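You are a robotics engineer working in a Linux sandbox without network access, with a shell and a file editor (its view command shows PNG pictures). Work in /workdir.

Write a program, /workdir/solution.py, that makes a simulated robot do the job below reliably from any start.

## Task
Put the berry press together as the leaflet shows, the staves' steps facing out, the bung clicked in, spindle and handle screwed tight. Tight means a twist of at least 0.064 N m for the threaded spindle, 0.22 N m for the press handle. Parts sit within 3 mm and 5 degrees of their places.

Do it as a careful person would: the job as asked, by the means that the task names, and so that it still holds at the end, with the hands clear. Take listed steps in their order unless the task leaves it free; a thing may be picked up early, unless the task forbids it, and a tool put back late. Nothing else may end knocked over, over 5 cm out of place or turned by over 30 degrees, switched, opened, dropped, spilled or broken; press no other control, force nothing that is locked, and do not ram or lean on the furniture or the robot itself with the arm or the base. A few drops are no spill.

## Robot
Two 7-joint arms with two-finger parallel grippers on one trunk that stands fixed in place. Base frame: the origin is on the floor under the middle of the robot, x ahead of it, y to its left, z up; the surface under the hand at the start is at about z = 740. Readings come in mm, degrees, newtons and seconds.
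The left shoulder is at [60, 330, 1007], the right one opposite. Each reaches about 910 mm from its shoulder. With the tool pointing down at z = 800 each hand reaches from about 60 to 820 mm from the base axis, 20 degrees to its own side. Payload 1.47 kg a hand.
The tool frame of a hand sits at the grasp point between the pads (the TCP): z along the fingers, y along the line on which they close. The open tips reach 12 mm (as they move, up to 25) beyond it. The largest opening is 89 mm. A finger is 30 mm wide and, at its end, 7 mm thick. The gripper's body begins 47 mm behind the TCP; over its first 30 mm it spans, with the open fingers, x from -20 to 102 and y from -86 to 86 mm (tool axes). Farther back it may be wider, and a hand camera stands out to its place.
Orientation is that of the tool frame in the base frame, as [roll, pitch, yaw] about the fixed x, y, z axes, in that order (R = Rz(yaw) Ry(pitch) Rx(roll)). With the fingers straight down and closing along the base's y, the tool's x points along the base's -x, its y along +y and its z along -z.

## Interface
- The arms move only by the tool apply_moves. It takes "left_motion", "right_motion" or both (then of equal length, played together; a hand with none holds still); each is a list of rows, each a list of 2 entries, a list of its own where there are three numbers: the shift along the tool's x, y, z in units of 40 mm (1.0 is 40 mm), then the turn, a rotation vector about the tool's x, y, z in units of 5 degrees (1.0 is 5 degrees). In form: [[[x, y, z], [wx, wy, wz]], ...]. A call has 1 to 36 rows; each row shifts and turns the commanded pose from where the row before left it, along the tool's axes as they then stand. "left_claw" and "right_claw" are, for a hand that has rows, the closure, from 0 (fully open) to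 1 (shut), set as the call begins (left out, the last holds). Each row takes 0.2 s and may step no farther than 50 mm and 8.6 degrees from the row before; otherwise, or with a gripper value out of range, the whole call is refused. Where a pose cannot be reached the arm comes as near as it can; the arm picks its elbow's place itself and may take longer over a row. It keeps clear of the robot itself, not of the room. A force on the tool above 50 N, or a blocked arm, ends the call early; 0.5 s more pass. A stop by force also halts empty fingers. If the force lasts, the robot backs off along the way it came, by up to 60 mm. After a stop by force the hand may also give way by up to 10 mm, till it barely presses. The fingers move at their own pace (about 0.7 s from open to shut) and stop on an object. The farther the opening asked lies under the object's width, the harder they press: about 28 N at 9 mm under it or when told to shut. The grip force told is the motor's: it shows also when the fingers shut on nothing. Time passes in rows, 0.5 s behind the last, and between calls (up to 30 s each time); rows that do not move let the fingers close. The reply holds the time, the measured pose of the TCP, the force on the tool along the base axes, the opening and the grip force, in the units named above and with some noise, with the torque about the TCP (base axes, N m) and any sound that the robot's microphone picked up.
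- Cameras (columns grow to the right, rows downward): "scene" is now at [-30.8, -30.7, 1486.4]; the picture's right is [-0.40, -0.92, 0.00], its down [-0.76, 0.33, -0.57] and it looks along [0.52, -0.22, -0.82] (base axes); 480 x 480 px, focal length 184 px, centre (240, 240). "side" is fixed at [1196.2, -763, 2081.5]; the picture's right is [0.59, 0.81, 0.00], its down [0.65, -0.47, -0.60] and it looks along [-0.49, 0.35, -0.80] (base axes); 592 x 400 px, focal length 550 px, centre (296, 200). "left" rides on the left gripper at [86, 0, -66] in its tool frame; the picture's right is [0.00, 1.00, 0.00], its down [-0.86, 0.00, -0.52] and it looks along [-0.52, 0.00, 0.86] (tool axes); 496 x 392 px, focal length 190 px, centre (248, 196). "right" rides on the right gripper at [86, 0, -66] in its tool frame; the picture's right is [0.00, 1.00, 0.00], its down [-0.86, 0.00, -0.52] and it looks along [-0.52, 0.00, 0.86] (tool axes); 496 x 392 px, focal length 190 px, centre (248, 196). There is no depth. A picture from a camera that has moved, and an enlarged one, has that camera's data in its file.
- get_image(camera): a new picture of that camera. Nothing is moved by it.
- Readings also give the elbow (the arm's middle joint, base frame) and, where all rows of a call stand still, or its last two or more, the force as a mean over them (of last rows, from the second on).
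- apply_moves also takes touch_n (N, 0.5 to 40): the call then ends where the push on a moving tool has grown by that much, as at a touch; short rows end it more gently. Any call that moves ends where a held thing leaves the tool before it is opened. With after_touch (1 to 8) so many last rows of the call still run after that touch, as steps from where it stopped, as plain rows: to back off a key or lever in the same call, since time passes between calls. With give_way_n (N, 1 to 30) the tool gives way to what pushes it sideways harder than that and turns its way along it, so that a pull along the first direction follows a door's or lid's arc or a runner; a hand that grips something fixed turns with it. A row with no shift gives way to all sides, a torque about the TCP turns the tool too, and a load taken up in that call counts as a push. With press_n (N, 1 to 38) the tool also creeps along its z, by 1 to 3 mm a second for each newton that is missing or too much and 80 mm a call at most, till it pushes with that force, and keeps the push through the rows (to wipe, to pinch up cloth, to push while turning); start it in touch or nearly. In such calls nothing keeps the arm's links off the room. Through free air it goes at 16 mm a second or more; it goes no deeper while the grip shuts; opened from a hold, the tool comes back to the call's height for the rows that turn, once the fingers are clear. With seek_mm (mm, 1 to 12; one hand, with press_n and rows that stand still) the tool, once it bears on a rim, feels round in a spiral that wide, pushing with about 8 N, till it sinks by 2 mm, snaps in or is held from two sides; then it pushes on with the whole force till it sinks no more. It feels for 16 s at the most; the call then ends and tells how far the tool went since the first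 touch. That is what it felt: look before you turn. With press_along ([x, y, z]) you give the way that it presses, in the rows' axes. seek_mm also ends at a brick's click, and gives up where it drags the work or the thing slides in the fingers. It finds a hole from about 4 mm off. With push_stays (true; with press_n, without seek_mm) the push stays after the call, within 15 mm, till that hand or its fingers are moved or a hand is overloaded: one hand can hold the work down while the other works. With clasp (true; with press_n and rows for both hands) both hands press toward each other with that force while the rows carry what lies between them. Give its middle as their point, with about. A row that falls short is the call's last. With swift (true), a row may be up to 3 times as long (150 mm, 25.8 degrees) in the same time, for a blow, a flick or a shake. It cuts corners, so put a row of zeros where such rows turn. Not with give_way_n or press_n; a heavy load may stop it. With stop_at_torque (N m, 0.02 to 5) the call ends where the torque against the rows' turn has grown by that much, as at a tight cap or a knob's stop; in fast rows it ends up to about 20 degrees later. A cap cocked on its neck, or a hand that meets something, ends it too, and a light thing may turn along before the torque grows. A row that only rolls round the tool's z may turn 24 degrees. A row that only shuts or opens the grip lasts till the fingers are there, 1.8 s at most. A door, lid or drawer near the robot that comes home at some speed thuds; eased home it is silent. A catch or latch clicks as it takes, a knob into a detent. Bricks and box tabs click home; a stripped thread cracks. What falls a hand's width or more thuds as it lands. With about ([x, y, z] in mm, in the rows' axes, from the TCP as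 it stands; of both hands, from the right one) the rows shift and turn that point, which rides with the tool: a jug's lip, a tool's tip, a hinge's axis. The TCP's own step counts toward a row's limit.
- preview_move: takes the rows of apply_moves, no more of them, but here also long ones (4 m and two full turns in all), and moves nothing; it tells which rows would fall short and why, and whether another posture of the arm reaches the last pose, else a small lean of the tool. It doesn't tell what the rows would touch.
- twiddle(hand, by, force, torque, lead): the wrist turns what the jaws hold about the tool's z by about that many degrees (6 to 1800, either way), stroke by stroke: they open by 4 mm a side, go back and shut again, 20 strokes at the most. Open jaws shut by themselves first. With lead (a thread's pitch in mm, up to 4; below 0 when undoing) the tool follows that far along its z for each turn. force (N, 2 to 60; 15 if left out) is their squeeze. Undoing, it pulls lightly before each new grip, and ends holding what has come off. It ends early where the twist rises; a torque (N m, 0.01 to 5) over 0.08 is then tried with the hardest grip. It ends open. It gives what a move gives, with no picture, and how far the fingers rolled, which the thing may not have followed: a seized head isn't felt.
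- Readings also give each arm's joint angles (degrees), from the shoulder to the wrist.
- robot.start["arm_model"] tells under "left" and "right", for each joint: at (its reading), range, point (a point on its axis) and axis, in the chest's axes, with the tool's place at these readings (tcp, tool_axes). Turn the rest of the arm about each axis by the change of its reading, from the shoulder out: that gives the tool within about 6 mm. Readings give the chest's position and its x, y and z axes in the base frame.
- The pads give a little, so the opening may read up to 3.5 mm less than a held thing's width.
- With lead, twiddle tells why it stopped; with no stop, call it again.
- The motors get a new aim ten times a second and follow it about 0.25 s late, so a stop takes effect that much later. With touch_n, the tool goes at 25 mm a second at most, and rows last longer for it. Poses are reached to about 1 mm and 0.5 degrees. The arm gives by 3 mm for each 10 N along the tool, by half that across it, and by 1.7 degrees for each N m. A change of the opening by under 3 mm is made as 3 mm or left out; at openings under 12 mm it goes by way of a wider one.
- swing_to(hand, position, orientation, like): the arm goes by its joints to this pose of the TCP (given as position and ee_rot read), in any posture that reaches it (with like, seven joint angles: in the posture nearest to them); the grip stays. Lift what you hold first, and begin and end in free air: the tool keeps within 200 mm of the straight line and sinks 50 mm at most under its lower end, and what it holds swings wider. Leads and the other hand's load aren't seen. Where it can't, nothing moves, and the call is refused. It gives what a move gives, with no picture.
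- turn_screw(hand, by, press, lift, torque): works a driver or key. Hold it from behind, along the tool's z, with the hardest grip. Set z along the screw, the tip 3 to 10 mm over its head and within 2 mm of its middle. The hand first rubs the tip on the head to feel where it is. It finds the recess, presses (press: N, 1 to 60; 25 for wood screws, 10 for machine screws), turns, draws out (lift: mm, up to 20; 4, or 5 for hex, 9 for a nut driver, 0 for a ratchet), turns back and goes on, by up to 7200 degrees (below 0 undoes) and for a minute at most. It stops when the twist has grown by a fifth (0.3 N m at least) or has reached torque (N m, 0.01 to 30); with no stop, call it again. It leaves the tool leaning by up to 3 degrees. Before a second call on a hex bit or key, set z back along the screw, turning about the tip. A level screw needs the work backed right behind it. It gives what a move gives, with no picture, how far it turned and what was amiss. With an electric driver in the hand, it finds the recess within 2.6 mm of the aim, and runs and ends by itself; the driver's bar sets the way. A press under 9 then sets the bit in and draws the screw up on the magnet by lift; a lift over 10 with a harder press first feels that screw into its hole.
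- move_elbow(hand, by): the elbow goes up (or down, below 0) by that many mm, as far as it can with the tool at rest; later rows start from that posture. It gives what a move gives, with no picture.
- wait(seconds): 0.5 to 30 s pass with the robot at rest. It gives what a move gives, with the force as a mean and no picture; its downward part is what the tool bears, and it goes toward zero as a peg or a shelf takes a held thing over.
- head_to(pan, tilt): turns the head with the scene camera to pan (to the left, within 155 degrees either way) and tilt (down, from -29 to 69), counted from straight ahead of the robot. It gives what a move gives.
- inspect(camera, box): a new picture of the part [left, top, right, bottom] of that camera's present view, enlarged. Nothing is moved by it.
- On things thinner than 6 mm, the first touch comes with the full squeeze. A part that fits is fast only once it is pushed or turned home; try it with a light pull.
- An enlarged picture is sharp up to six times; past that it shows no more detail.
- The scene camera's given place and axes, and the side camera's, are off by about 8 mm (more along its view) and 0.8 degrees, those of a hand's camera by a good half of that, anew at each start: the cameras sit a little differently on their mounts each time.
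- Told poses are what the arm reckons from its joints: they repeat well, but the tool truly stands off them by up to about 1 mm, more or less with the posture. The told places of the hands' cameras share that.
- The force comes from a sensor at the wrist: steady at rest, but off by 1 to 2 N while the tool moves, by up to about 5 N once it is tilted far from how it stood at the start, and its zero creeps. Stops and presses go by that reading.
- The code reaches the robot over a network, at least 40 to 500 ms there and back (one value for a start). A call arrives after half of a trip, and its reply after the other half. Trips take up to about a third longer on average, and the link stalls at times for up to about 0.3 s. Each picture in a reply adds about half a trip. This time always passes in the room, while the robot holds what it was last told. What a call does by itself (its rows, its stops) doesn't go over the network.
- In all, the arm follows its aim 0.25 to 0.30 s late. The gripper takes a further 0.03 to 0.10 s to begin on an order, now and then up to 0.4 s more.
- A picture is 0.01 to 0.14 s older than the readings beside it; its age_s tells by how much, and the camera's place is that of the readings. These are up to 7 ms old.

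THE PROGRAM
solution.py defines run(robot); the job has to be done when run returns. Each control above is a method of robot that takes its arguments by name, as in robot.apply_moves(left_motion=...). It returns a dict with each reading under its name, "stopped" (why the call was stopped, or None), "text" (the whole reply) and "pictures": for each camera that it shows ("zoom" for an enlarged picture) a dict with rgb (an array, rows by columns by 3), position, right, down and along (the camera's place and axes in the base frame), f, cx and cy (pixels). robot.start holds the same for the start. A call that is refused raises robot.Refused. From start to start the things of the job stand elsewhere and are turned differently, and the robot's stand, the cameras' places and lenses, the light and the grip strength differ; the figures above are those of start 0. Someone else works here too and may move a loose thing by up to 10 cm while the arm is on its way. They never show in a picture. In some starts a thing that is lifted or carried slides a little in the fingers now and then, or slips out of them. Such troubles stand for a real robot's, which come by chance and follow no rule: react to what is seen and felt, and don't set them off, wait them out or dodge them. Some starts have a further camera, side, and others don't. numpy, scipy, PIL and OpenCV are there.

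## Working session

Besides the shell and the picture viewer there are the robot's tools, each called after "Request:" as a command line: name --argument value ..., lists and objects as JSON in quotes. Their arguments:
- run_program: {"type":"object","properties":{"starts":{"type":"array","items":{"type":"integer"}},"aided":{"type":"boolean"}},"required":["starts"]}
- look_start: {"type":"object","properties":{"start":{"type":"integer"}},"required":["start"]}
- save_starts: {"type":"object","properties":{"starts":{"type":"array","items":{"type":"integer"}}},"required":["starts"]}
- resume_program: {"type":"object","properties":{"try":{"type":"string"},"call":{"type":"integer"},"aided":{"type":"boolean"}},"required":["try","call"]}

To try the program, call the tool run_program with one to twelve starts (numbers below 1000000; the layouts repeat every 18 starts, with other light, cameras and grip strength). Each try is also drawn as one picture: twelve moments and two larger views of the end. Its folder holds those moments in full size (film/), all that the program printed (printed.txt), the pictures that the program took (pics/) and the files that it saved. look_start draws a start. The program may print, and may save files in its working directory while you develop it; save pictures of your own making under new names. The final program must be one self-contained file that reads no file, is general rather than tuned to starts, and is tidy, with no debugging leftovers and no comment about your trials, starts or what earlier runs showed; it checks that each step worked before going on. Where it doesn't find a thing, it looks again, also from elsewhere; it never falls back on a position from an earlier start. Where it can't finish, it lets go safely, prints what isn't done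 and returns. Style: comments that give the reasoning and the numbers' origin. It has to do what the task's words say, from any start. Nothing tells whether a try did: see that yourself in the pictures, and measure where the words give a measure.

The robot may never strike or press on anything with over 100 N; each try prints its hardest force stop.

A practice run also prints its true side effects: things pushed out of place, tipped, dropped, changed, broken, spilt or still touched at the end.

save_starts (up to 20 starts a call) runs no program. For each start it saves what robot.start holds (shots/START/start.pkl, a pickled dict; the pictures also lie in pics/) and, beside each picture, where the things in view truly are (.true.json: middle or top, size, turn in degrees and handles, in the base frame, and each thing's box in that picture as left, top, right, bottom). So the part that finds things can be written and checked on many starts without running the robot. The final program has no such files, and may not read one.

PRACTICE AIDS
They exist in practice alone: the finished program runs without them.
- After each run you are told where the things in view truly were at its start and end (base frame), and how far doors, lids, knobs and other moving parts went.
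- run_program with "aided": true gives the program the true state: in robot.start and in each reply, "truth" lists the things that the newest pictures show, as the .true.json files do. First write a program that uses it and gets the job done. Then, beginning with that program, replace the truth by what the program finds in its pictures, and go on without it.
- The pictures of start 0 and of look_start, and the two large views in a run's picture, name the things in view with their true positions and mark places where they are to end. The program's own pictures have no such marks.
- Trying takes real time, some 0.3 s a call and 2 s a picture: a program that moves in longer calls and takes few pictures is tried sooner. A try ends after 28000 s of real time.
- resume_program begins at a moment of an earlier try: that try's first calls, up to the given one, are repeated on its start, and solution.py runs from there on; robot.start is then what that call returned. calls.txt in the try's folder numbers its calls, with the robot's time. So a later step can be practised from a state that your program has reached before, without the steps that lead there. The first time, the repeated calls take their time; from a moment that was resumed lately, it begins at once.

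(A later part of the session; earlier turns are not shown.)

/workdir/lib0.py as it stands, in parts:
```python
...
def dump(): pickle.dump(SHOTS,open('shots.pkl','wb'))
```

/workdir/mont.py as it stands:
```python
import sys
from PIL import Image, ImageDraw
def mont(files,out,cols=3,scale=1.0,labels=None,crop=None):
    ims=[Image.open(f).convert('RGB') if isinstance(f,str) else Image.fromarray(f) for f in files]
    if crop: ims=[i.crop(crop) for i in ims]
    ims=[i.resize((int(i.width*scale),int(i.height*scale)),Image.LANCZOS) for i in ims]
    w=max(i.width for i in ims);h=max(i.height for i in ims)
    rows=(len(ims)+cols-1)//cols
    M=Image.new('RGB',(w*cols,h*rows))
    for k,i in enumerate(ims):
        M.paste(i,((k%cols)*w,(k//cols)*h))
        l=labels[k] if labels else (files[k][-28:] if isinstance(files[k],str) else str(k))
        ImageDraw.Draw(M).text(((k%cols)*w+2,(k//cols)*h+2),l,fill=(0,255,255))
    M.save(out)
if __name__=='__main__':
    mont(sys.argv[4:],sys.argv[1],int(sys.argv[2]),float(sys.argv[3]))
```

View /workdir/m.png

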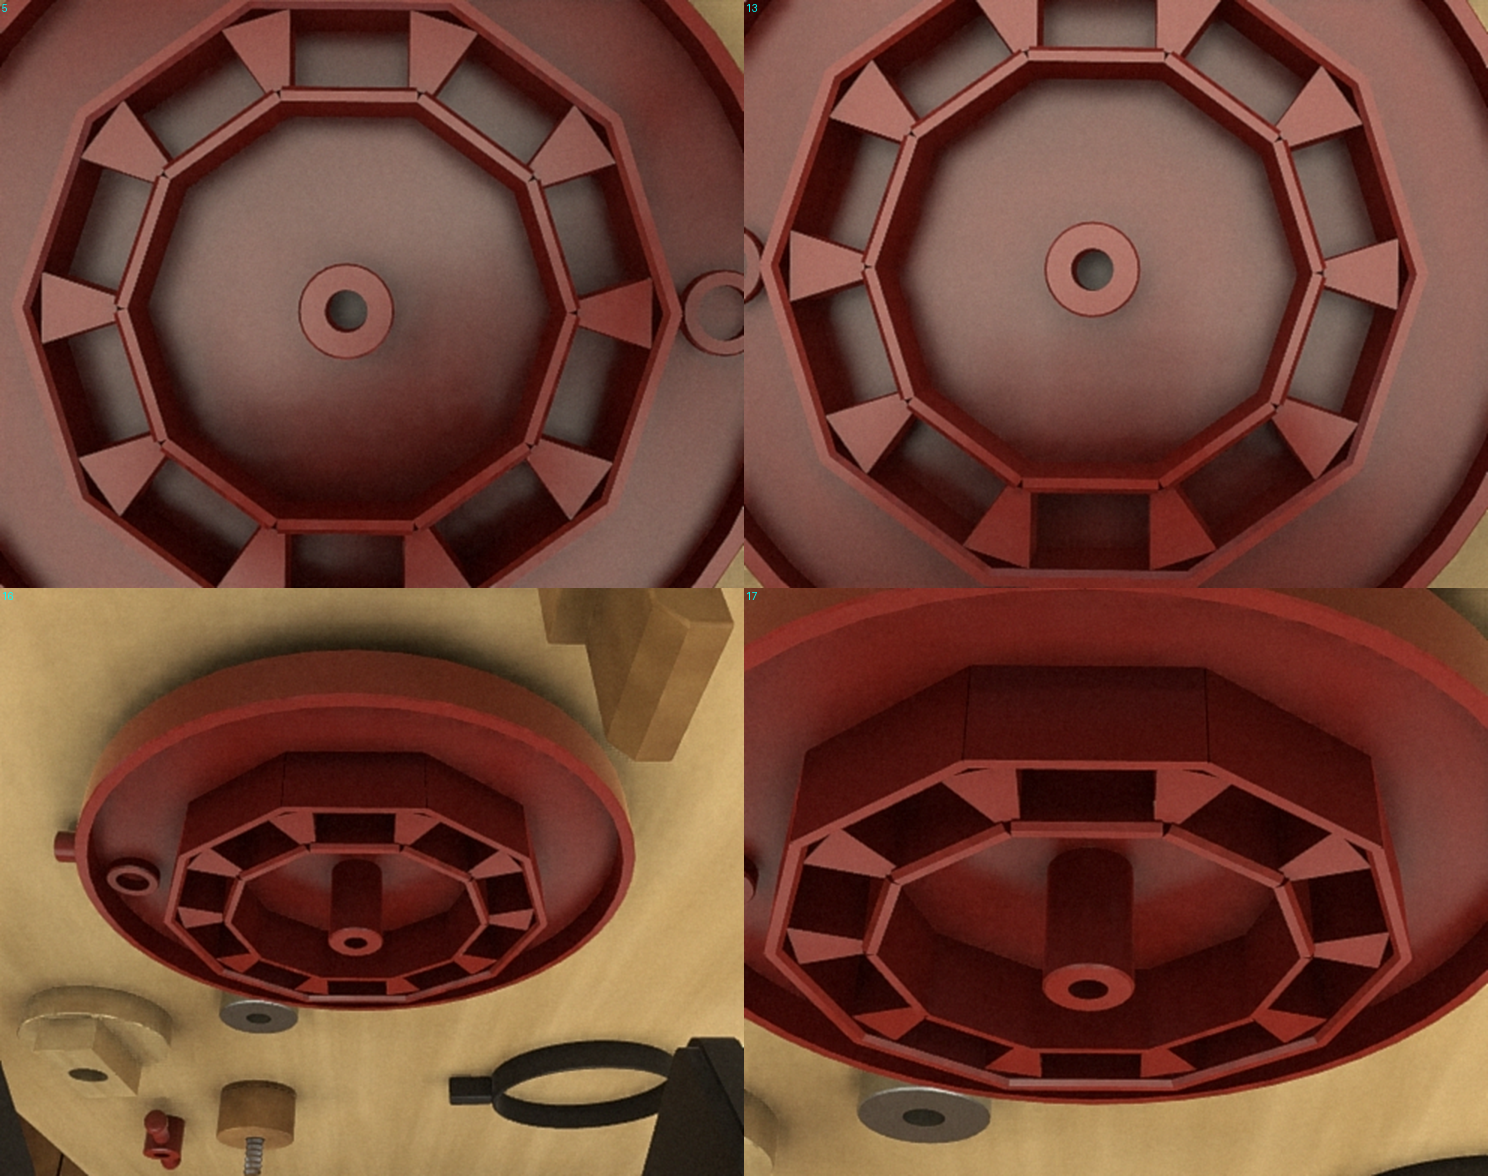

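```bash
cd /workdir; cat > meas.py <<'E'
"""dev tool: multi-view edge fit with free dimensions"""
import numpy as np,cv2,pickle
from scipy.spatial.transform import Rotation as Rot
from scipy.optimize import least_squares
from mont import *
def rv(v): return Rot.from_rotvec(np.asarray(v,float),degrees=True).as_matrix()
class Sh:
    def __init__(s): s.P=[];s.T=[];s.sol=[];s.rounds=[]
    def line(s,a,b,n=6,R=np.eye(3)):
        a=R@np.array(a,float);b=R@np.array(b,float);t=(np.arange(n)+1)/(n+1)
        s.P.append(a+(b-a)*t[:,None]);s.T.append(np.tile((b-a)/np.linalg.norm(b-a),(n,1)))
    def circle(s,c,r,n=36,R=np.eye(3)):
        a=np.arange(n)*2*np.pi/n
        s.P.append((np.array(c)+r*np.c_[np.cos(a),np.sin(a),0*a])@R.T);s.T.append(np.c_[-np.sin(a),np.cos(a),0*a]@R.T)
    def boxsolid(s,lo,hi,R=np.eye(3)):
        s.sol.append((np.r_[np.eye(3),-np.eye(3)]@R.T,np.r_[hi,-np.array(lo)]))
    def box(s,lo,hi,n=6,R=np.eye(3),bottom=True):
        s.boxsolid(lo,hi,R)
        c=[(lo[0],lo[1]),(hi[0],lo[1]),(hi[0],hi[1]),(lo[0],hi[1])]
        for i in range(4):
            a,b=c[i],c[(i+1)%4]
            s.line((*a,hi[2]),(*b,hi[2]),n,R);s.line((*a,lo[2]),(*a,hi[2]),n,R)
            if bottom:s.line((*a,lo[2]),(*b,lo[2]),n,R)
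    def cyl(s,c,r,z0,z1,R=np.eye(3),top=True,bottom=True,n=36,r1=None):
        a=np.arange(24)*2*np.pi/24;A=np.r_[np.c_[np.cos(a),np.sin(a),0*a],[[0,0,1],[0,0,-1]]]
        s.sol.append((A@R.T,np.r_[min(r,r1 or r)*.99+A[:24,:2]@np.array(c,float),z1,-z0]))
        if top:s.circle((*c,z1),r1 or r,n,R)
        if bottom:s.circle((*c,z0),r,n,R)
        s.rounds.append((R@np.array([*c,z0]),R@np.array([*c,z1]),r,r1 or r))
    def pts(s,eye):
        P=list(s.P);T=list(s.T)
        for a,b,r0,r1 in s.rounds:
            u=(b-a)/np.linalg.norm(b-a);e=eye-a;e=e-u*(e@u);d=np.linalg.norm(e);e/=d;w=np.cross(u,e)
            t=(np.arange(6)[:,None]+1)/7;r=r0+(r1-r0)*t;c=np.minimum(r/d,1)
            for sg in(1,-1):
                P.append(a+(b-a)*t+r*(e*c+sg*w*np.sqrt(1-c*c)));T.append(np.tile(u,(6,1)))
        return np.concatenate(P),np.concatenate(T)
    def seen(s,P,eye):
        ok=np.ones(len(P),bool);D=eye-P
        for A,b in s.sol:
            num=b-0.25-P@A.T;den=D@A.T;t=num/np.where(abs(den)<1e-9,1e-9,den)
            ok&=~(np.maximum(np.where(den<0,t,-9).max(1),0)<np.minimum(np.where(den>=0,t,9).min(1),1))
        return ok
def cam(v,m):
    R=np.c_[v['right'],v['down'],v['along']]
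    return v['position']+R@m[:3],R@rv(m[3:6])
def proj(v,m,P):
    p,R=cam(v,m);q=(P-p)@R
    return np.c_[v['cx']+v['f']*q[:,0]/q[:,2],v['cy']+v['f']*q[:,1]/q[:,2]]
OFF=0.5
def profiles(v,uv,nrm,reach):
    if 'g' not in v: v['g']=cv2.GaussianBlur(np.sqrt(v['rgb'].astype(np.float32)+4)*16,(0,0),0.8)
    s=np.arange(-reach-1,reach+1.01,0.5);tan=np.c_[-nrm[:,1],nrm[:,0]];acc=0
    for k in(-3,-1.5,0,1.5,3):
        X=(uv[:,None]+k*tan[:,None]+s[None,:,None]*nrm[:,None]-OFF).astype(np.float32)
        acc=acc+cv2.remap(v['g'],X[...,0],X[...,1],cv2.INTER_CUBIC,borderMode=cv2.BORDER_REPLICATE)/5
    return s[1:-1],np.linalg.norm(acc[:,2:]-acc[:,:-2],axis=2)
def place(d): return rv([0,0,d['yaw']]),np.array([d['x'],d['y'],d['z']])
def world(model,d,v,m,vis=False):
    sh=model(d);R,t=place(d);eye=R.T@(cam(v,m)[0]-t);P,T=sh.pts(eye)
    if vis: return P@R.T+t,T@R.T,sh.seen(P,eye)
    return P@R.T+t
def match(model,d,v,m,reach,shift=False):
    P,T,ok=world(model,d,v,m,True);uv=proj(v,m,P);tn=proj(v,m,P+T*.1)-uv;tn/=np.linalg.norm(tn,axis=1)[:,None];n=np.c_[tn[:,1],-tn[:,0]]
    h,w=v['rgb'].shape[:2];ok&=(uv[:,0]>5)&(uv[:,0]<w-5)&(uv[:,1]>5)&(uv[:,1]<h-5)
    if shift:
        s,g=profiles(v,uv,n,shift*1.5);g=np.minimum(g,8)[ok]
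        sh=np.stack(np.meshgrid(*[np.arange(-shift,shift+1)]*2),-1).reshape(-1,2)
        idx=np.clip(np.round((sh@n[ok].T-s[0])*2).astype(int),0,len(s)-1)
        uv=uv+sh[g[np.arange(len(g))[None],idx].sum(1).argmax()]
    s,g=profiles(v,uv,n,reach);pk=(g[:,1:-1]>=g[:,:-2])&(g[:,1:-1]>g[:,2:])
    sc=pk*g[:,1:-1]*np.exp(-.5*(s[1:-1]/(reach*.6))**2);k=sc.argmax(1)+1;i=np.arange(len(k))
    a,b,c=g[i,k-1],g[i,k],g[i,k+1];o=s[k]+.25*(a-c)/np.minimum(a-2*b+c,-1e-6)
    ok&=(sc.max(1)>0)&(b>2)
    return ok,uv+n*o[:,None],n,np.minimum(b/10,1)
def fit(model,d,free,views,m,fitm=False,reaches=(6,4,3,2,2),shift=0):
    d=dict(d);m=np.array(m,float)
    for it,r in enumerate(reaches):
        M=[match(model,d,v,m,r,shift if it==0 else 0) for v in views]
        def res(x):
            dd=dict(d,**dict(zip(free,x)));mm=x[len(free):] if fitm else m
            sh=model(dd);R,t=place(dd);out=[]
            for v,(ok,q,n,w) in zip(views,M):
                P=sh.pts(R.T@(cam(v,mm)[0]-t))[0]@R.T+t
                out.append((((proj(v,mm,P)-q)*n).sum(1)*np.sqrt(w))[ok])
            return np.concatenate(out+[0.05*(x[:len(free)]-x0[:len(free)])])
        x0=np.r_[[d[k] for k in free],m if fitm else []]
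        o=least_squares(res,x0,loss='soft_l1',f_scale=.5,max_nfev=12,diff_step=None)
        d.update(zip(free,o.x))
        if fitm:m=o.x[len(free):]
    print({k:round(float(d[k]),2) for k in free},'m',m.round(2),'med',np.median(abs(o.fun)).round(2),len(o.fun))
    return d,m
def draw(model,d,v,m,sc=1.0):
    P,T,ok=world(model,d,v,m,True);im=cv2.resize(v['rgb'],None,fx=sc,fy=sc,interpolation=cv2.INTER_CUBIC)
    for u,w in (proj(v,m,P)[ok]*sc).astype(int):
        if 0<=u<im.shape[1] and 0<=w<im.shape[0]: im[w,u]=(0,255,0);im[max(w-1,0),u]=(0,255,0);im[w,max(u-1,0)]=(0,255,0)
    return im
def tri(obs,m):
    A=np.zeros((3,3));b=np.zeros(3);L=[]
    for v,u,w in obs:
        p,R=cam(v,m);r=R@np.array([(u-v['cx'])/v['f'],(w-v['cy'])/v['f'],1]);r/=np.linalg.norm(r);Q=np.eye(3)-np.outer(r,r);A+=Q;b+=Q@p;L.append((Q,p))
    X=np.linalg.solve(A,b);return X.round(1),[round(float(np.linalg.norm(Q@(X-p))),1) for Q,p in L]
E
cat > m_base.py <<'E'
from meas import *
S=pickle.load(open('runs/006_start0/shots.pkl','rb'));B=[s for s in S if s['tag']=='base']
def base(d):
    s=Sh()
    for k in range(10):
        R=rv([0,0,18+36*k])
        for g in(1,-1): s.line((49,g*d['hw'],d['zw']),(61,g*d['hw'],d['zw']),4,R)
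        s.line((d['ao'],-20,d['zo']),(d['ao'],20,d['zo']),6,R)
        R=rv([0,0,36*k]);s.line((d['rw'],-6,d['zw']),(d['rw'],6,d['zw']),3,R)
    s.cyl((0,0),d['rb'],10,d['zb'],bottom=False,n=24);s.circle((0,0,d['zb']),d['rh'],16)
    s.circle((0,0,d['zr']),d['ro'],60);s.circle((0,0,d['zr2']),d['ri'],60)
    s.circle((d['bx'],0,d['bz']),d['bro'],16);s.circle((d['bx'],0,d['bz']),d['bri'],16)
    s.cyl((0,0),62,0,d['zw']-1,top=False,bottom=False);s.rounds.pop()
    return s
d=dict(x=455,y=-254,z=740,yaw=180,hw=12.5,zw=32,ao=66,zo=33,rw=64.4,rb=9.5,zb=45,rh=4.3,zr=22,zr2=22,ro=100,ri=96,bx=83,bz=14,bro=9.5,bri=6.3)
if __name__=='__main__':
    d,m=fit(base,d,['x','y','yaw','zw','zo','zb','zr','zr2'],B,np.zeros(6),True,(5,4),shift=25)
    d,m=fit(base,d,[k for k in d if k!='z'],B,m,True,(8,6,4,3,2,2))
    pickle.dump((d,m),open('base.pkl','wb'))
    mont([draw(base,d,B[i],m) for i in (2,4,10,13,16,14)],'m.png',3)
E
time python3 m_base.py
```

```text
{'x': 454.46, 'y': -250.1, 'yaw': 180.09, 'zw': 39.51, 'zo': 40.43, 'zb': 49.54, 'zr': 29.67, 'zr2': 30.04} m [ 4.67  2.26 -6.88  0.26  0.23 -0.61] med 0.56 5430
{'x': 454.46, 'y': -250.08, 'yaw': 180.08, 'hw': 12.37, 'zw': 40.08, 'ao': 64.56, 'zo': 37.87, 'rw': 63.34, 'rb': 9.03, 'zb': 50.27, 'rh': 4.02, 'zr': 30.08, 'zr2': 30.75, 'ro': 99.3, 'ri': 95.07, 'bx': 82.47, 'bz': 18.52, 'bro': 7.96, 'bri': 7.71} m [ 4.71  2.22 -4.94  0.18  0.22 -0.61] med 0.31 5337
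real	0m7.037s
user	0m10.124s
sys	0m0.214s
```

View /workdir/m.png

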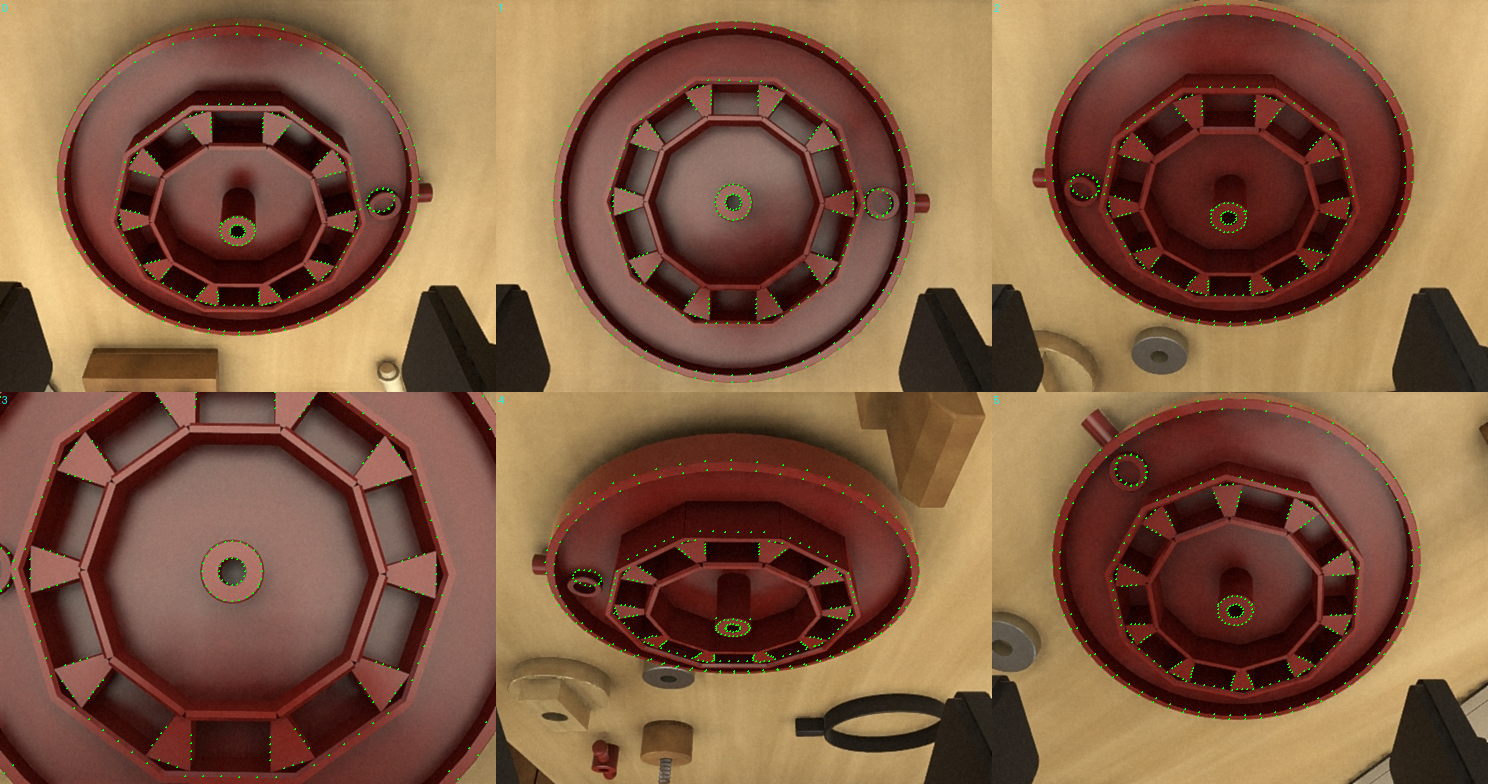

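```bash
cd /workdir; cat > m_base2.py <<'E'
from m_base import *
d,m=pickle.load(open('base.pkl','rb'))
d.update(ao=65.8,zo=40.5,bz=23,bro=9.3,bri=6.2,bx=82,zr2=30)
d,m=fit(base,d,[k for k in d if k!='z'],B,m,True,(3,2,2,1.5,1.5))
pickle.dump((d,m),open('base.pkl','wb'))
for v in B: fit(base,d,['x','y','z','yaw'],[v],m,False,(2,1.5))
S=pickle.load(open('runs/006_start0/shots.pkl','rb'))
mont([s['rgb'] for t in ('plate','spindle','handle','hoop') for s in S if s['tag']==t and True],'m.png',4,0.8)
E
python3 m_base2.py | cut -c1-330 | sed 's/ m \[.*\] med/ med/;'
```

```text
{'x': 454.47, 'y': -250.1, 'yaw': 180.1, 'hw': 12.29, 'zw': 40.02, 'ao': 65.32, 'zo': 42.02, 'rw': 62.95, 'rb': 8.97, 'zb': 50.16, 'rh': 3.99, 'zr': 30.05, 'zr2': 30.73, 'ro': 98.72, 'ri': 94.5, 'bx': 81.68, 'bz': 21.92, 'bro': 9.0, 'bri': 6.76} med 0.27 5316
{'x': 454.42, 'y': -250.12, 'z': 739.8, 'yaw': 180.08} med 0.17 362
{'x': 454.53, 'y': -250.12, 'z': 739.74, 'yaw': 180.11} med 0.12 239
{'x': 454.51, 'y': -249.87, 'z': 739.64, 'yaw': 180.13} med 0.17 364
{'x': 454.52, 'y': -249.74, 'z': 739.62, 'yaw': 180.1} med 0.12 249
{'x': 454.31, 'y': -250.03, 'z': 740.04, 'yaw': 180.08} med 0.19 361
{'x': 454.29, 'y': -249.99, 'z': 740.13, 'yaw': 180.09} med 0.15 211
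{'x': 454.53, 'y': -250.12, 'z': 739.83, 'yaw': 180.09} med 0.18 356
{'x': 454.49, 'y': -250.06, 'z': 739.88, 'yaw': 180.11} med 0.12 250
{'x': 454.69, 'y': -249.8, 'z': 740.13, 'yaw': 180.06} med 0.14 349
{'x': 454.65, 'y': -249.85, 'z': 740.14, 'yaw': 180.09} med 0.12 252
{'x': 454.64, 'y': -250.07, 'z': 740.14, 'yaw': 180.1} med 0.12 359
{'x': 454.6, 'y': -250.04, 'z': 740.11, 'yaw': 180.1} med 0.14 238
{'x': 454.45, 'y': -250.28, 'z': 740.19, 'yaw': 180.06} med 0.19 361
{'x': 454.42, 'y': -250.14, 'z': 740.28, 'yaw': 180.08} med 0.16 199
{'x': 454.36, 'y': -250.01, 'z': 740.11, 'yaw': 180.15} med 0.12 357
{'x': 454.36, 'y': -250.06, 'z': 740.1, 'yaw': 180.14} med 0.13 240
{'x': 454.42, 'y': -250.43, 'z': 740.0, 'yaw': 180.16} med 0.23 350
{'x': 454.48, 'y': -250.48, 'z': 740.05, 'yaw': 180.16} med 0.19 277
```

View /workdir/m.png

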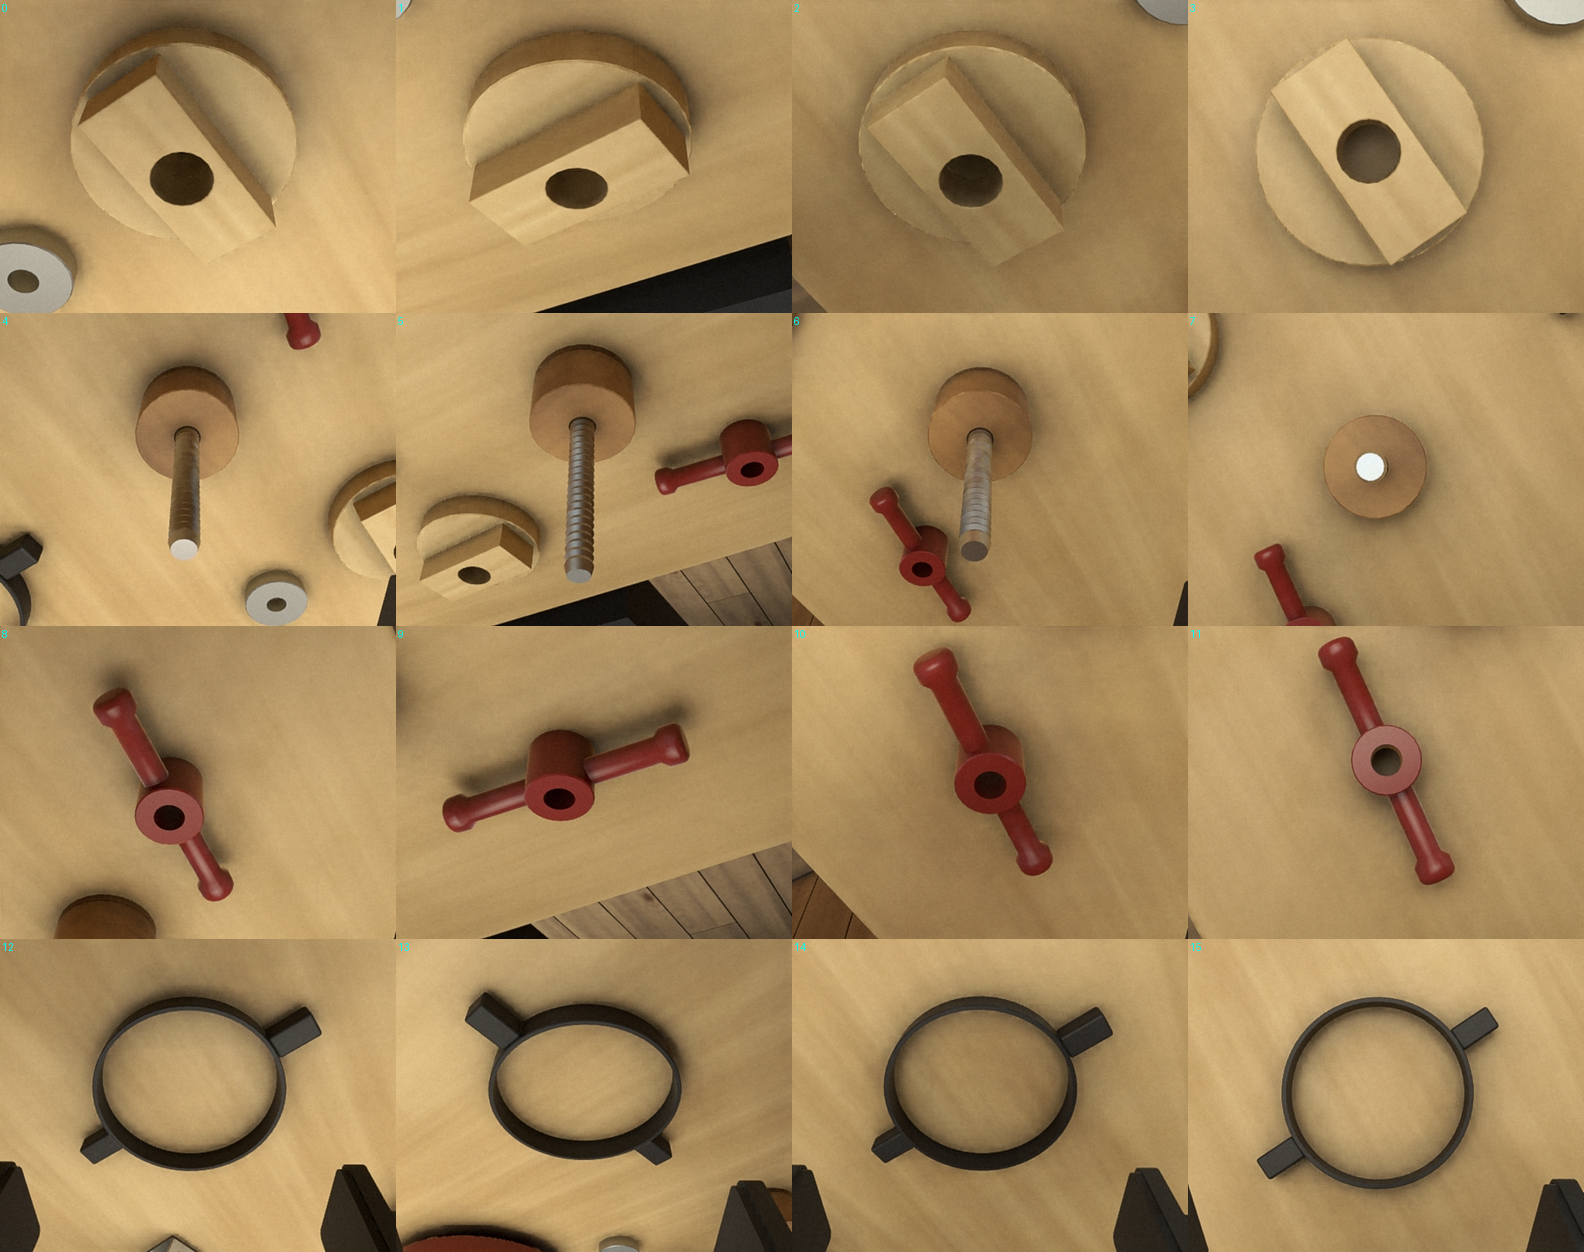

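```bash
cd /workdir; cat > m_parts.py <<'E'
from meas import *
S=pickle.load(open('runs/006_start0/shots.pkl','rb'));V=lambda t:[s for s in S if s['tag']==t]
_,m=pickle.load(open('base.pkl','rb'))
def plate(d):
    s=Sh();s.cyl((0,0),d['r'],0,d['h'],n=48);s.box((-d['l'],-d['w'],d['h']),(d['l'],d['w'],d['H']));s.circle((0,0,d['H']),d['rh'],24);return s
def washer(d):
    s=Sh();s.cyl((0,0),d['r'],0,d['h']);s.circle((0,0,d['h']),d['rh'],24);return s
def holder(d):
    s=Sh();s.cyl((0,0),d['r'],0,d['h']);s.cyl((d['sx'],d['sy']),d['rs'],d['h'],d['h2'],top=False,bottom=False);s.circle((d['tx'],d['ty'],d['H']),d['rt'],24);return s
def handle(d):
    s=Sh();s.cyl((0,0),d['r'],0,d['h']);s.circle((0,0,d['h']),d['rh'],24)
    for g in(90,-90):
        R=rv([0,g,0]);c=(-np.sign(g)*d['za'],0)
        s.cyl(c,d['ra'],14,40,R,top=False,bottom=False);s.cyl(c,d['rk'],d['l']-8,d['l']-3,R,top=False,bottom=False)
        s.line((np.sign(g)*d['l'],-3,d['za']),(np.sign(g)*d['l'],3,d['za']),3)
    return s
def hoop(d):
    s=Sh()
    for r in('ri','ro'):
        for z in(0,d['h']): s.circle((0,0,z),d[r],60)
    for k in range(36): s.boxsolid((d['ri']+.1,-5.1,0),(d['ro']-.1,5.1,d['h']),rv([0,0,k*10]))
    for g in(0,180): s.box((d['ro'],-d['w'],d['z0']),(d['l'],d['w'],d['z1']),5,rv([0,0,g]))
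    return s
out=[]
for name,model,d,sh in (('plate',plate,dict(x=309,y=-425,z=740,yaw=-85,r=40.5,h=16,l=35,w=15,H=34,rh=10.3),0),
    ('washer',washer,dict(x=401,y=-401,z=740,yaw=0,r=21,h=11,rh=6.8),0),
    ('spindle',holder,dict(x=385,y=-549,z=740,yaw=0,r=24,h=30,sx=0,sy=0,rs=5.7,h2=105,tx=0,ty=0,H=117,rt=4.5),0),
    ('handle',handle,dict(x=299,y=-612,z=740,yaw=84,r=13,h=26,rh=5.7,za=17,ra=5,rk=7,l=53),25),
    ('hoop',hoop,dict(x=601,y=-513,z=740,yaw=4,ri=57.5,ro=60.5,h=14,l=88,w=8,z0=1,z1=17),0)):
    print(name)
    d,_=fit(model,d,['x','y','yaw'],V(name),m,False,(8,6),shift=sh)
    d,_=fit(model,d,[k for k in d if k!='z'],V(name),m,False,(8,6,4,3,2,2))
    out+=[draw(model,d,V(name)[i],m) for i in(1,)]
out.append(draw(handle,d if 0 else dict(x=0,y=0,z=0,yaw=0,r=1,h=1,rh=1,za=1,ra=1,rk=1,l=50),V('washer')[0],m))
mont(out[:5],'m.png',3)
mont([s['rgb'] for t in ('rack','stave','bung') for s in V(t)[:4]],'m2.png',4,0.8)
E
python3 m_parts.py | sed 's/ m \[.*\] med/ med/;'
```

```text
plate
{'x': 308.44, 'y': -425.32, 'yaw': -84.52} med 0.68 557
{'x': 308.36, 'y': -425.3, 'yaw': -84.52, 'r': 40.68, 'h': 15.52, 'l': 35.0, 'w': 15.38, 'H': 34.12, 'rh': 10.56} med 0.45 558
washer
{'x': 400.98, 'y': -400.97, 'yaw': 20.32} med 0.83 342
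{'x': 400.99, 'y': -401.08, 'yaw': 20.57, 'r': 20.57, 'h': 11.26, 'rh': 6.71} med 0.48 325
spindle
{'x': 384.12, 'y': -548.93, 'yaw': 0.01} med 3.03 371
{'x': 384.22, 'y': -549.05, 'yaw': -0.06, 'r': 26.19, 'h': 30.68, 'sx': -0.14, 'sy': 0.15, 'rs': 5.87, 'h2': 105.03, 'tx': -0.15, 'ty': -0.05, 'H': 117.85, 'rt': 4.78} med 0.42 380
handle
{'x': 308.29, 'y': -610.79, 'yaw': 84.98} med 1.63 548
{'x': 308.23, 'y': -610.67, 'yaw': 84.94, 'r': 13.71, 'h': 26.02, 'rh': 6.19, 'za': 15.79, 'ra': 5.27, 'rk': 7.75, 'l': 54.49} med 0.42 531
hoop
{'x': 600.57, 'y': -512.56, 'yaw': 4.45} med 1.42 980
{'x': 600.66, 'y': -512.9, 'yaw': 4.44, 'ri': 58.06, 'ro': 60.7, 'h': 16.85, 'l': 88.31, 'w': 7.49, 'z0': 1.6, 'z1': 15.51} med 0.3 971
```

View /workdir/m.png

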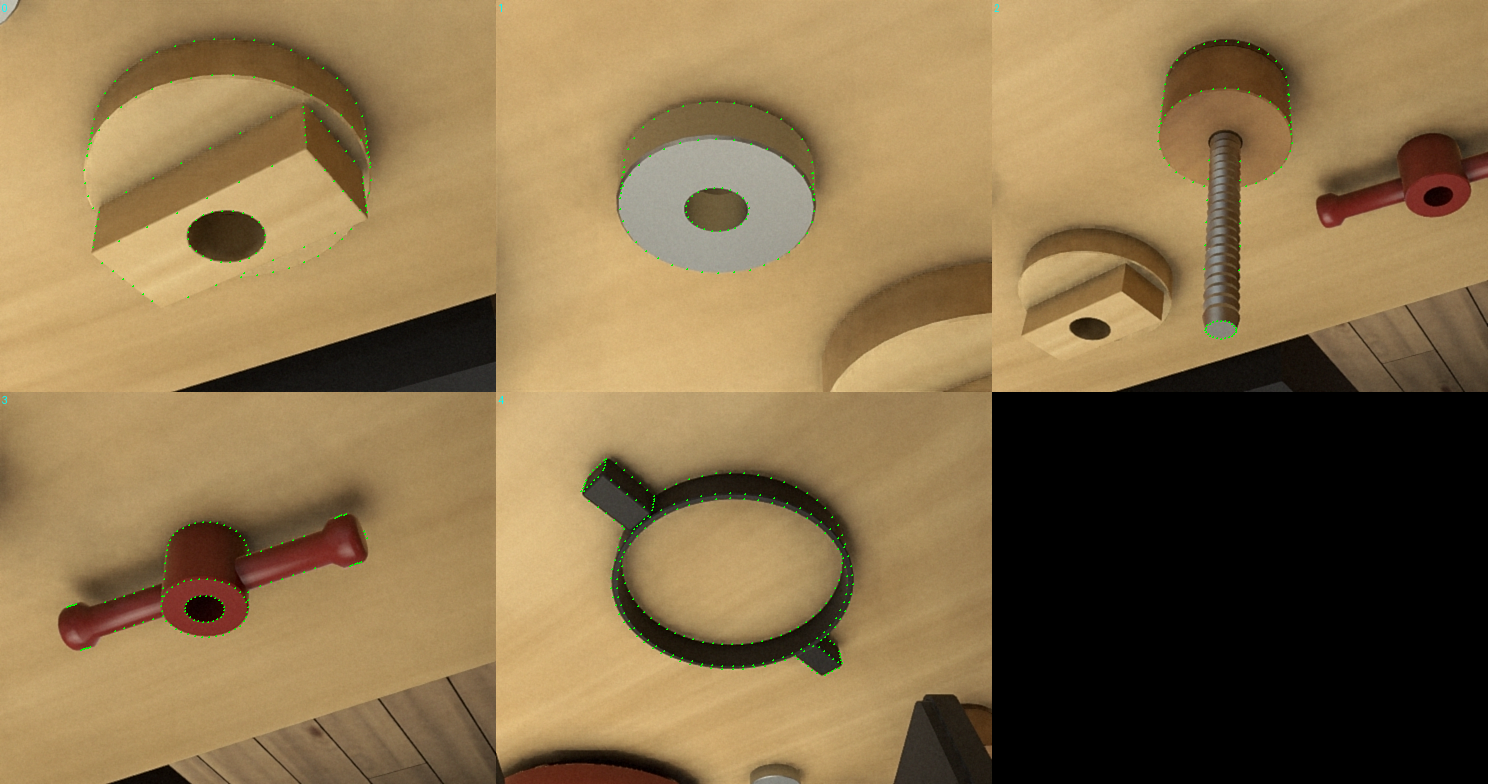

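View /workdir/m2.png

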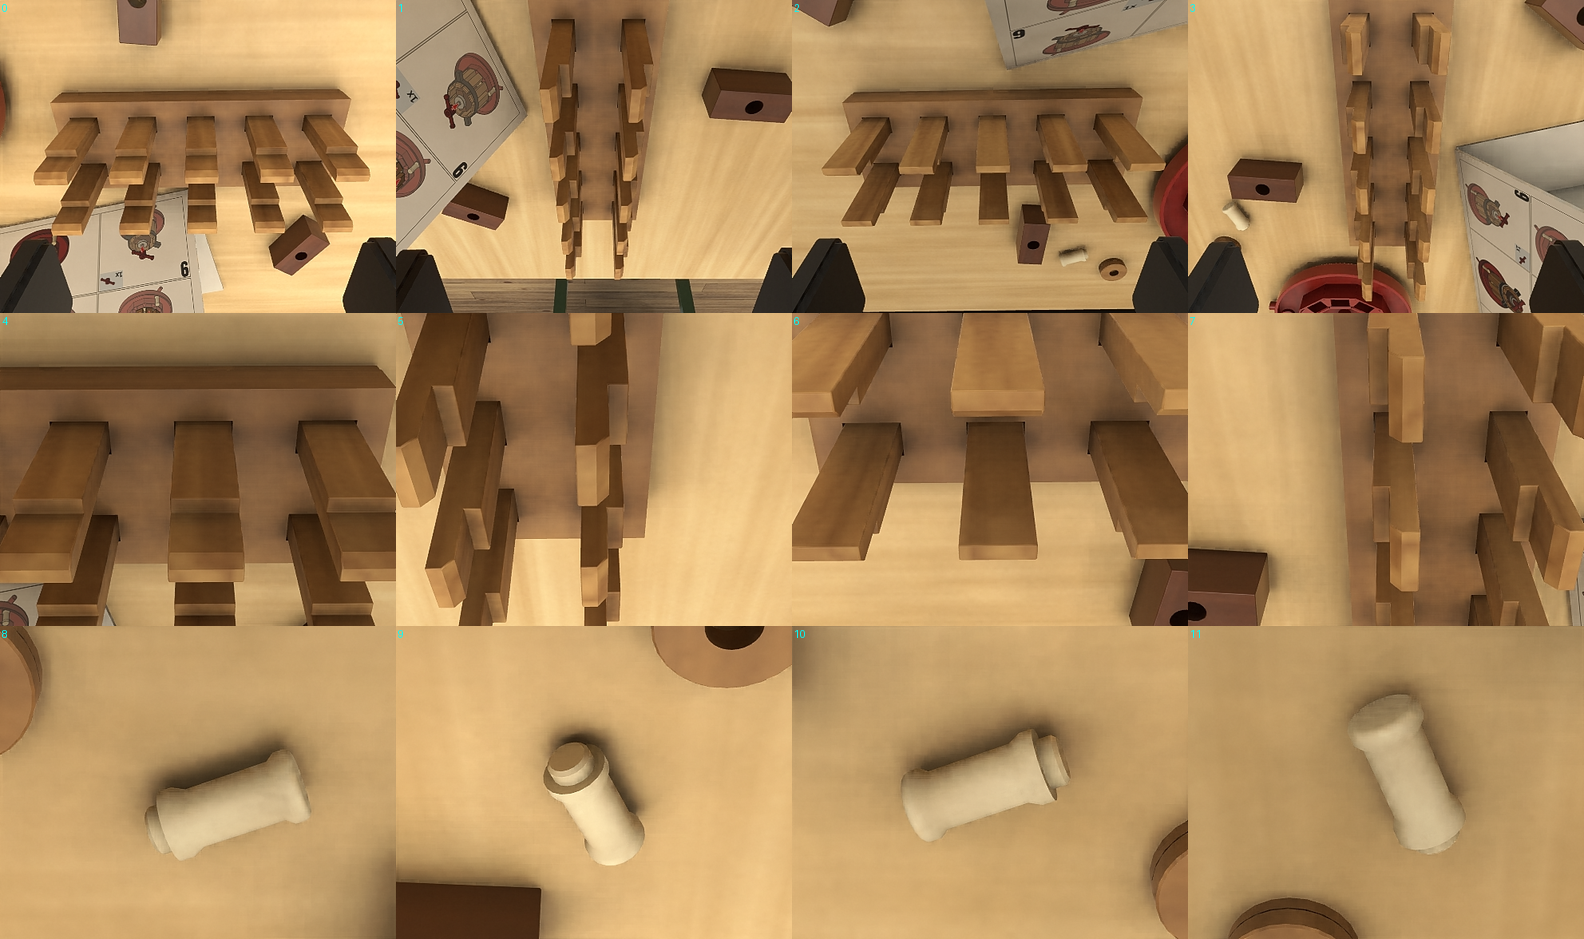

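```bash
cd /workdir
cat > m_left.py <<'E'
from meas import *
S=pickle.load(open('runs/006_start0/shots.pkl','rb'));V=lambda t:[s for s in S if s['tag']==t]
def stave(s,d,ox,oy):
    o=np.array([ox,oy,0]);w=d['w'];t=d['t']
    s.boxsolid(o+(-t,-w,6),o+(t,w,d['zs']));s.boxsolid(o+(-t,-w,6),o+(d['xs'],w,d['zc']));s.boxsolid(o+(-t,-w,6),o+(d['xt'],w,d['H']))
    pr=[(t,d['h']),(t,d['zs']),(d['xs'],d['zs']),(d['xs'],d['zc']),(d['xt'],d['H']),(-t,d['H']),(-t,d['h'])]
    for (a,b),(c,e) in zip(pr,pr[1:]):
        for g in(w,-w): s.line(o+(a,g,b),o+(c,g,e),5 if abs(e-b)>20 else 2)
    for a,b in pr[1:-1]: s.line(o+(a,-w,b),o+(a,w,b),3)
def rack(d):
    s=Sh();s.box((-d['a'],-d['b'],0),(d['a'],d['b'],d['h']),14)
    for i in(-25,25):
        for j in range(-2,3): stave(s,d,i,54*j)
    return s
def block(d):
    s=Sh();s.box((-d['l'],-d['w'],0),(d['l'],d['w'],d['H']));s.circle((0,0,d['H']),d['rh'],24);return s
def stand(d):
    s=Sh();s.cyl((0,0),d['r'],0,d['h']);s.circle((0,0,d['h']),d['rh'],24);return s
if __name__=='__main__':
    d=dict(x=520,y=30,z=740,yaw=180,a=48,b=135,h=26,w=12,t=7.5,zs=87,xs=2,zc=104,xt=-1.5,H=111)
    W=V('rack')+V('stave')
    d,m=fit(rack,d,['x','y','yaw'],W,np.zeros(6),True,(5,4),shift=25)
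    d,m=fit(rack,d,[k for k in d if k not in('z',)],W,m,True,(8,6,4,3,2,2))
    pickle.dump((d,m),open('rack.pkl','wb'))
    out=[draw(rack,d,W[i],m) for i in(0,6,8)]
    for name,model,d in(('block',block,dict(x=388,y=-16,z=740,yaw=-5,l=34,w=15,H=34,rh=7)),('stand',stand,dict(x=297,y=-140,z=740,yaw=0,r=20,h=10,rh=7))):
        d,_=fit(model,d,['x','y','yaw'],V(name),m,False,(8,6),shift=40)
        d,_=fit(model,d,[k for k in d if k!='z'],V(name),m,False,(12,8,6,4,3,2,2))
        out.append(draw(model,d,V(name)[1],m))
    # bung, ortho view on the plane of its axis
    v=V('bung')[4];g=np.arange(-30,30,.15);X,Y=np.meshgrid(333+g,-80+g);P=np.c_[X.ravel(),Y.ravel(),0*X.ravel()+749.5];uv=(proj(v,m,P)-.5).astype(np.float32).reshape(400,400,2)
    o=cv2.remap(v['rgb'],uv[...,0],uv[...,1],cv2.INTER_CUBIC);out.append(o)
    mont(out,'m.png',3)
E
python3 m_left.py
```

```text
{'x': 519.76, 'y': 29.63, 'yaw': 180.07} m [-1.45  7.29  8.95  1.56 -0.38  0.09] med 1.02 2806Traceback (most recent call last):
  File "/workdir/m_left.py", line 23, in <module>
    d,m=fit(rack,d,[k for k in d if k not in('z',)],W,m,True,(8,6,4,3,2,2))
        ~~~^^^^^^^^^^^^^^^^^^^^^^^^^^^^^^^^^^^^^^^^^^^^^^^^^^^^^^^^^^^^^^^^
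  File "/workdir/meas.py", line 88, in fit
    o=least_squares(res,x0,loss='soft_l1',f_scale=.5,max_nfev=12,diff_step=None)
    return func(*args, **kwargs)
    result = trf(vector_fun.fun, vector_fun.jac, x0, f0, J0, lb, ub, ftol, xtol,
                 gtol, max_nfev, x_scale, loss_function, tr_solver,
                 tr_options.copy(), verbose, callback=callback_wrapped)
    return trf_no_bounds(
        fun, jac, x0, f0, J0, ftol, xtol, gtol, max_nfev, x_scale,
        loss_function, tr_solver, tr_options, verbose, callback=callback)
    f_new = fun(x_new)
    self._update_fun()
    ~~~~~~~~~~~~~~~~^^
    self.f = self.fun_wrapped(xp_copy(self.x))
             ~~~~~~~~~~~~~~~~^^^^^^^^^^^^^^^^^
    return np.atleast_1d(self.fun(x))
                         ~~~~~~~~^^^
    return self.f(x, *self.args, **self.kwargs)
           ~~~~~~^^^^^^^^^^^^^^^^^^^^^^^^^^^^^^
  File "/workdir/meas.py", line 85, in res
    out.append((((proj(v,mm,P)-q)*n).sum(1)*np.sqrt(w))[ok])
                  ~~~~~~~~~~~~^~
ValueError: operands could not be broadcast together with shapes (738,2) (678,2) 
```

View /workdir/m.png

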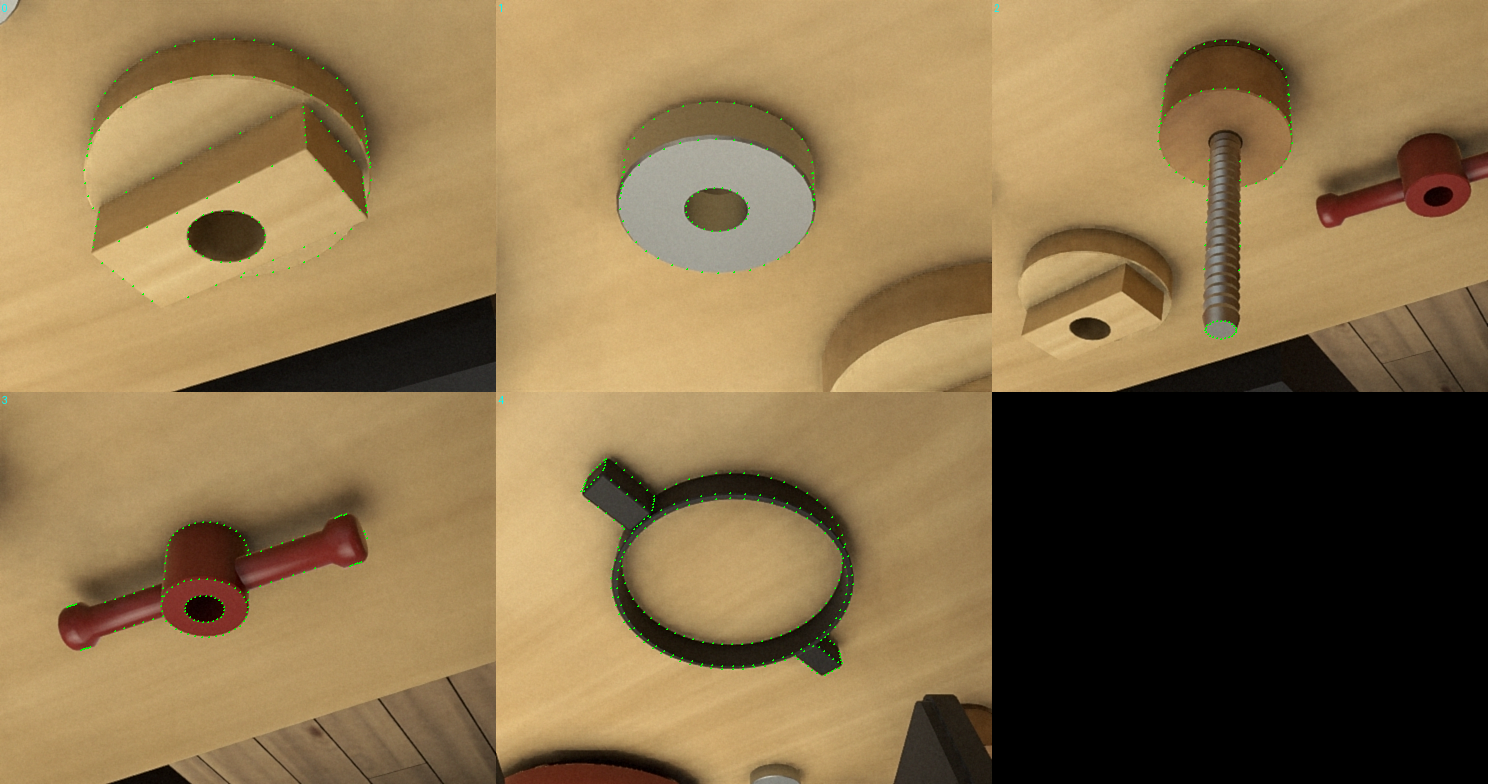

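```bash
cd /workdir; sed -i 's/for (a,b),(c,e) in zip(pr,pr\[1:\]):/for (a,b),(c,e),n in zip(pr,pr[1:],(5,2,3,2,2,6)):/; s/5 if abs(e-b)>20 else 2/n/' m_left.py; python3 m_left.py 2>&1 | tail -12
```

```text
{'x': 519.74, 'y': 29.62, 'yaw': 180.1} m [-1.35  8.52  7.51  1.7  -0.4   0.07] med 1.04 2940
{'x': 519.58, 'y': 29.73, 'yaw': 179.9, 'a': 47.99, 'b': 134.94, 'h': 27.74, 'w': 11.89, 't': 7.37, 'zs': 85.55, 'xs': 1.5, 'zc': 92.35, 'xt': -1.95, 'H': 110.67} m [-1.54 -2.8  14.57 -0.15 -0.32  0.44] med 0.31 3271
{'x': 387.13, 'y': -16.45, 'yaw': -4.85} m [-1.54 -2.8  14.57 -0.15 -0.32  0.44] med 1.18 322
{'x': 387.1, 'y': -16.46, 'yaw': -4.68, 'l': 33.78, 'w': 14.82, 'H': 33.82, 'rh': 7.34} m [-1.54 -2.8  14.57 -0.15 -0.32  0.44] med 0.47 326
{'x': 302.99, 'y': -133.89, 'yaw': 29.95} m [-1.54 -2.8  14.57 -0.15 -0.32  0.44] med 1.76 284
{'x': 304.49, 'y': -135.18, 'yaw': 51.04, 'r': 17.94, 'h': 10.71, 'rh': 6.41} m [-1.54 -2.8  14.57 -0.15 -0.32  0.44] med 0.49 432
```

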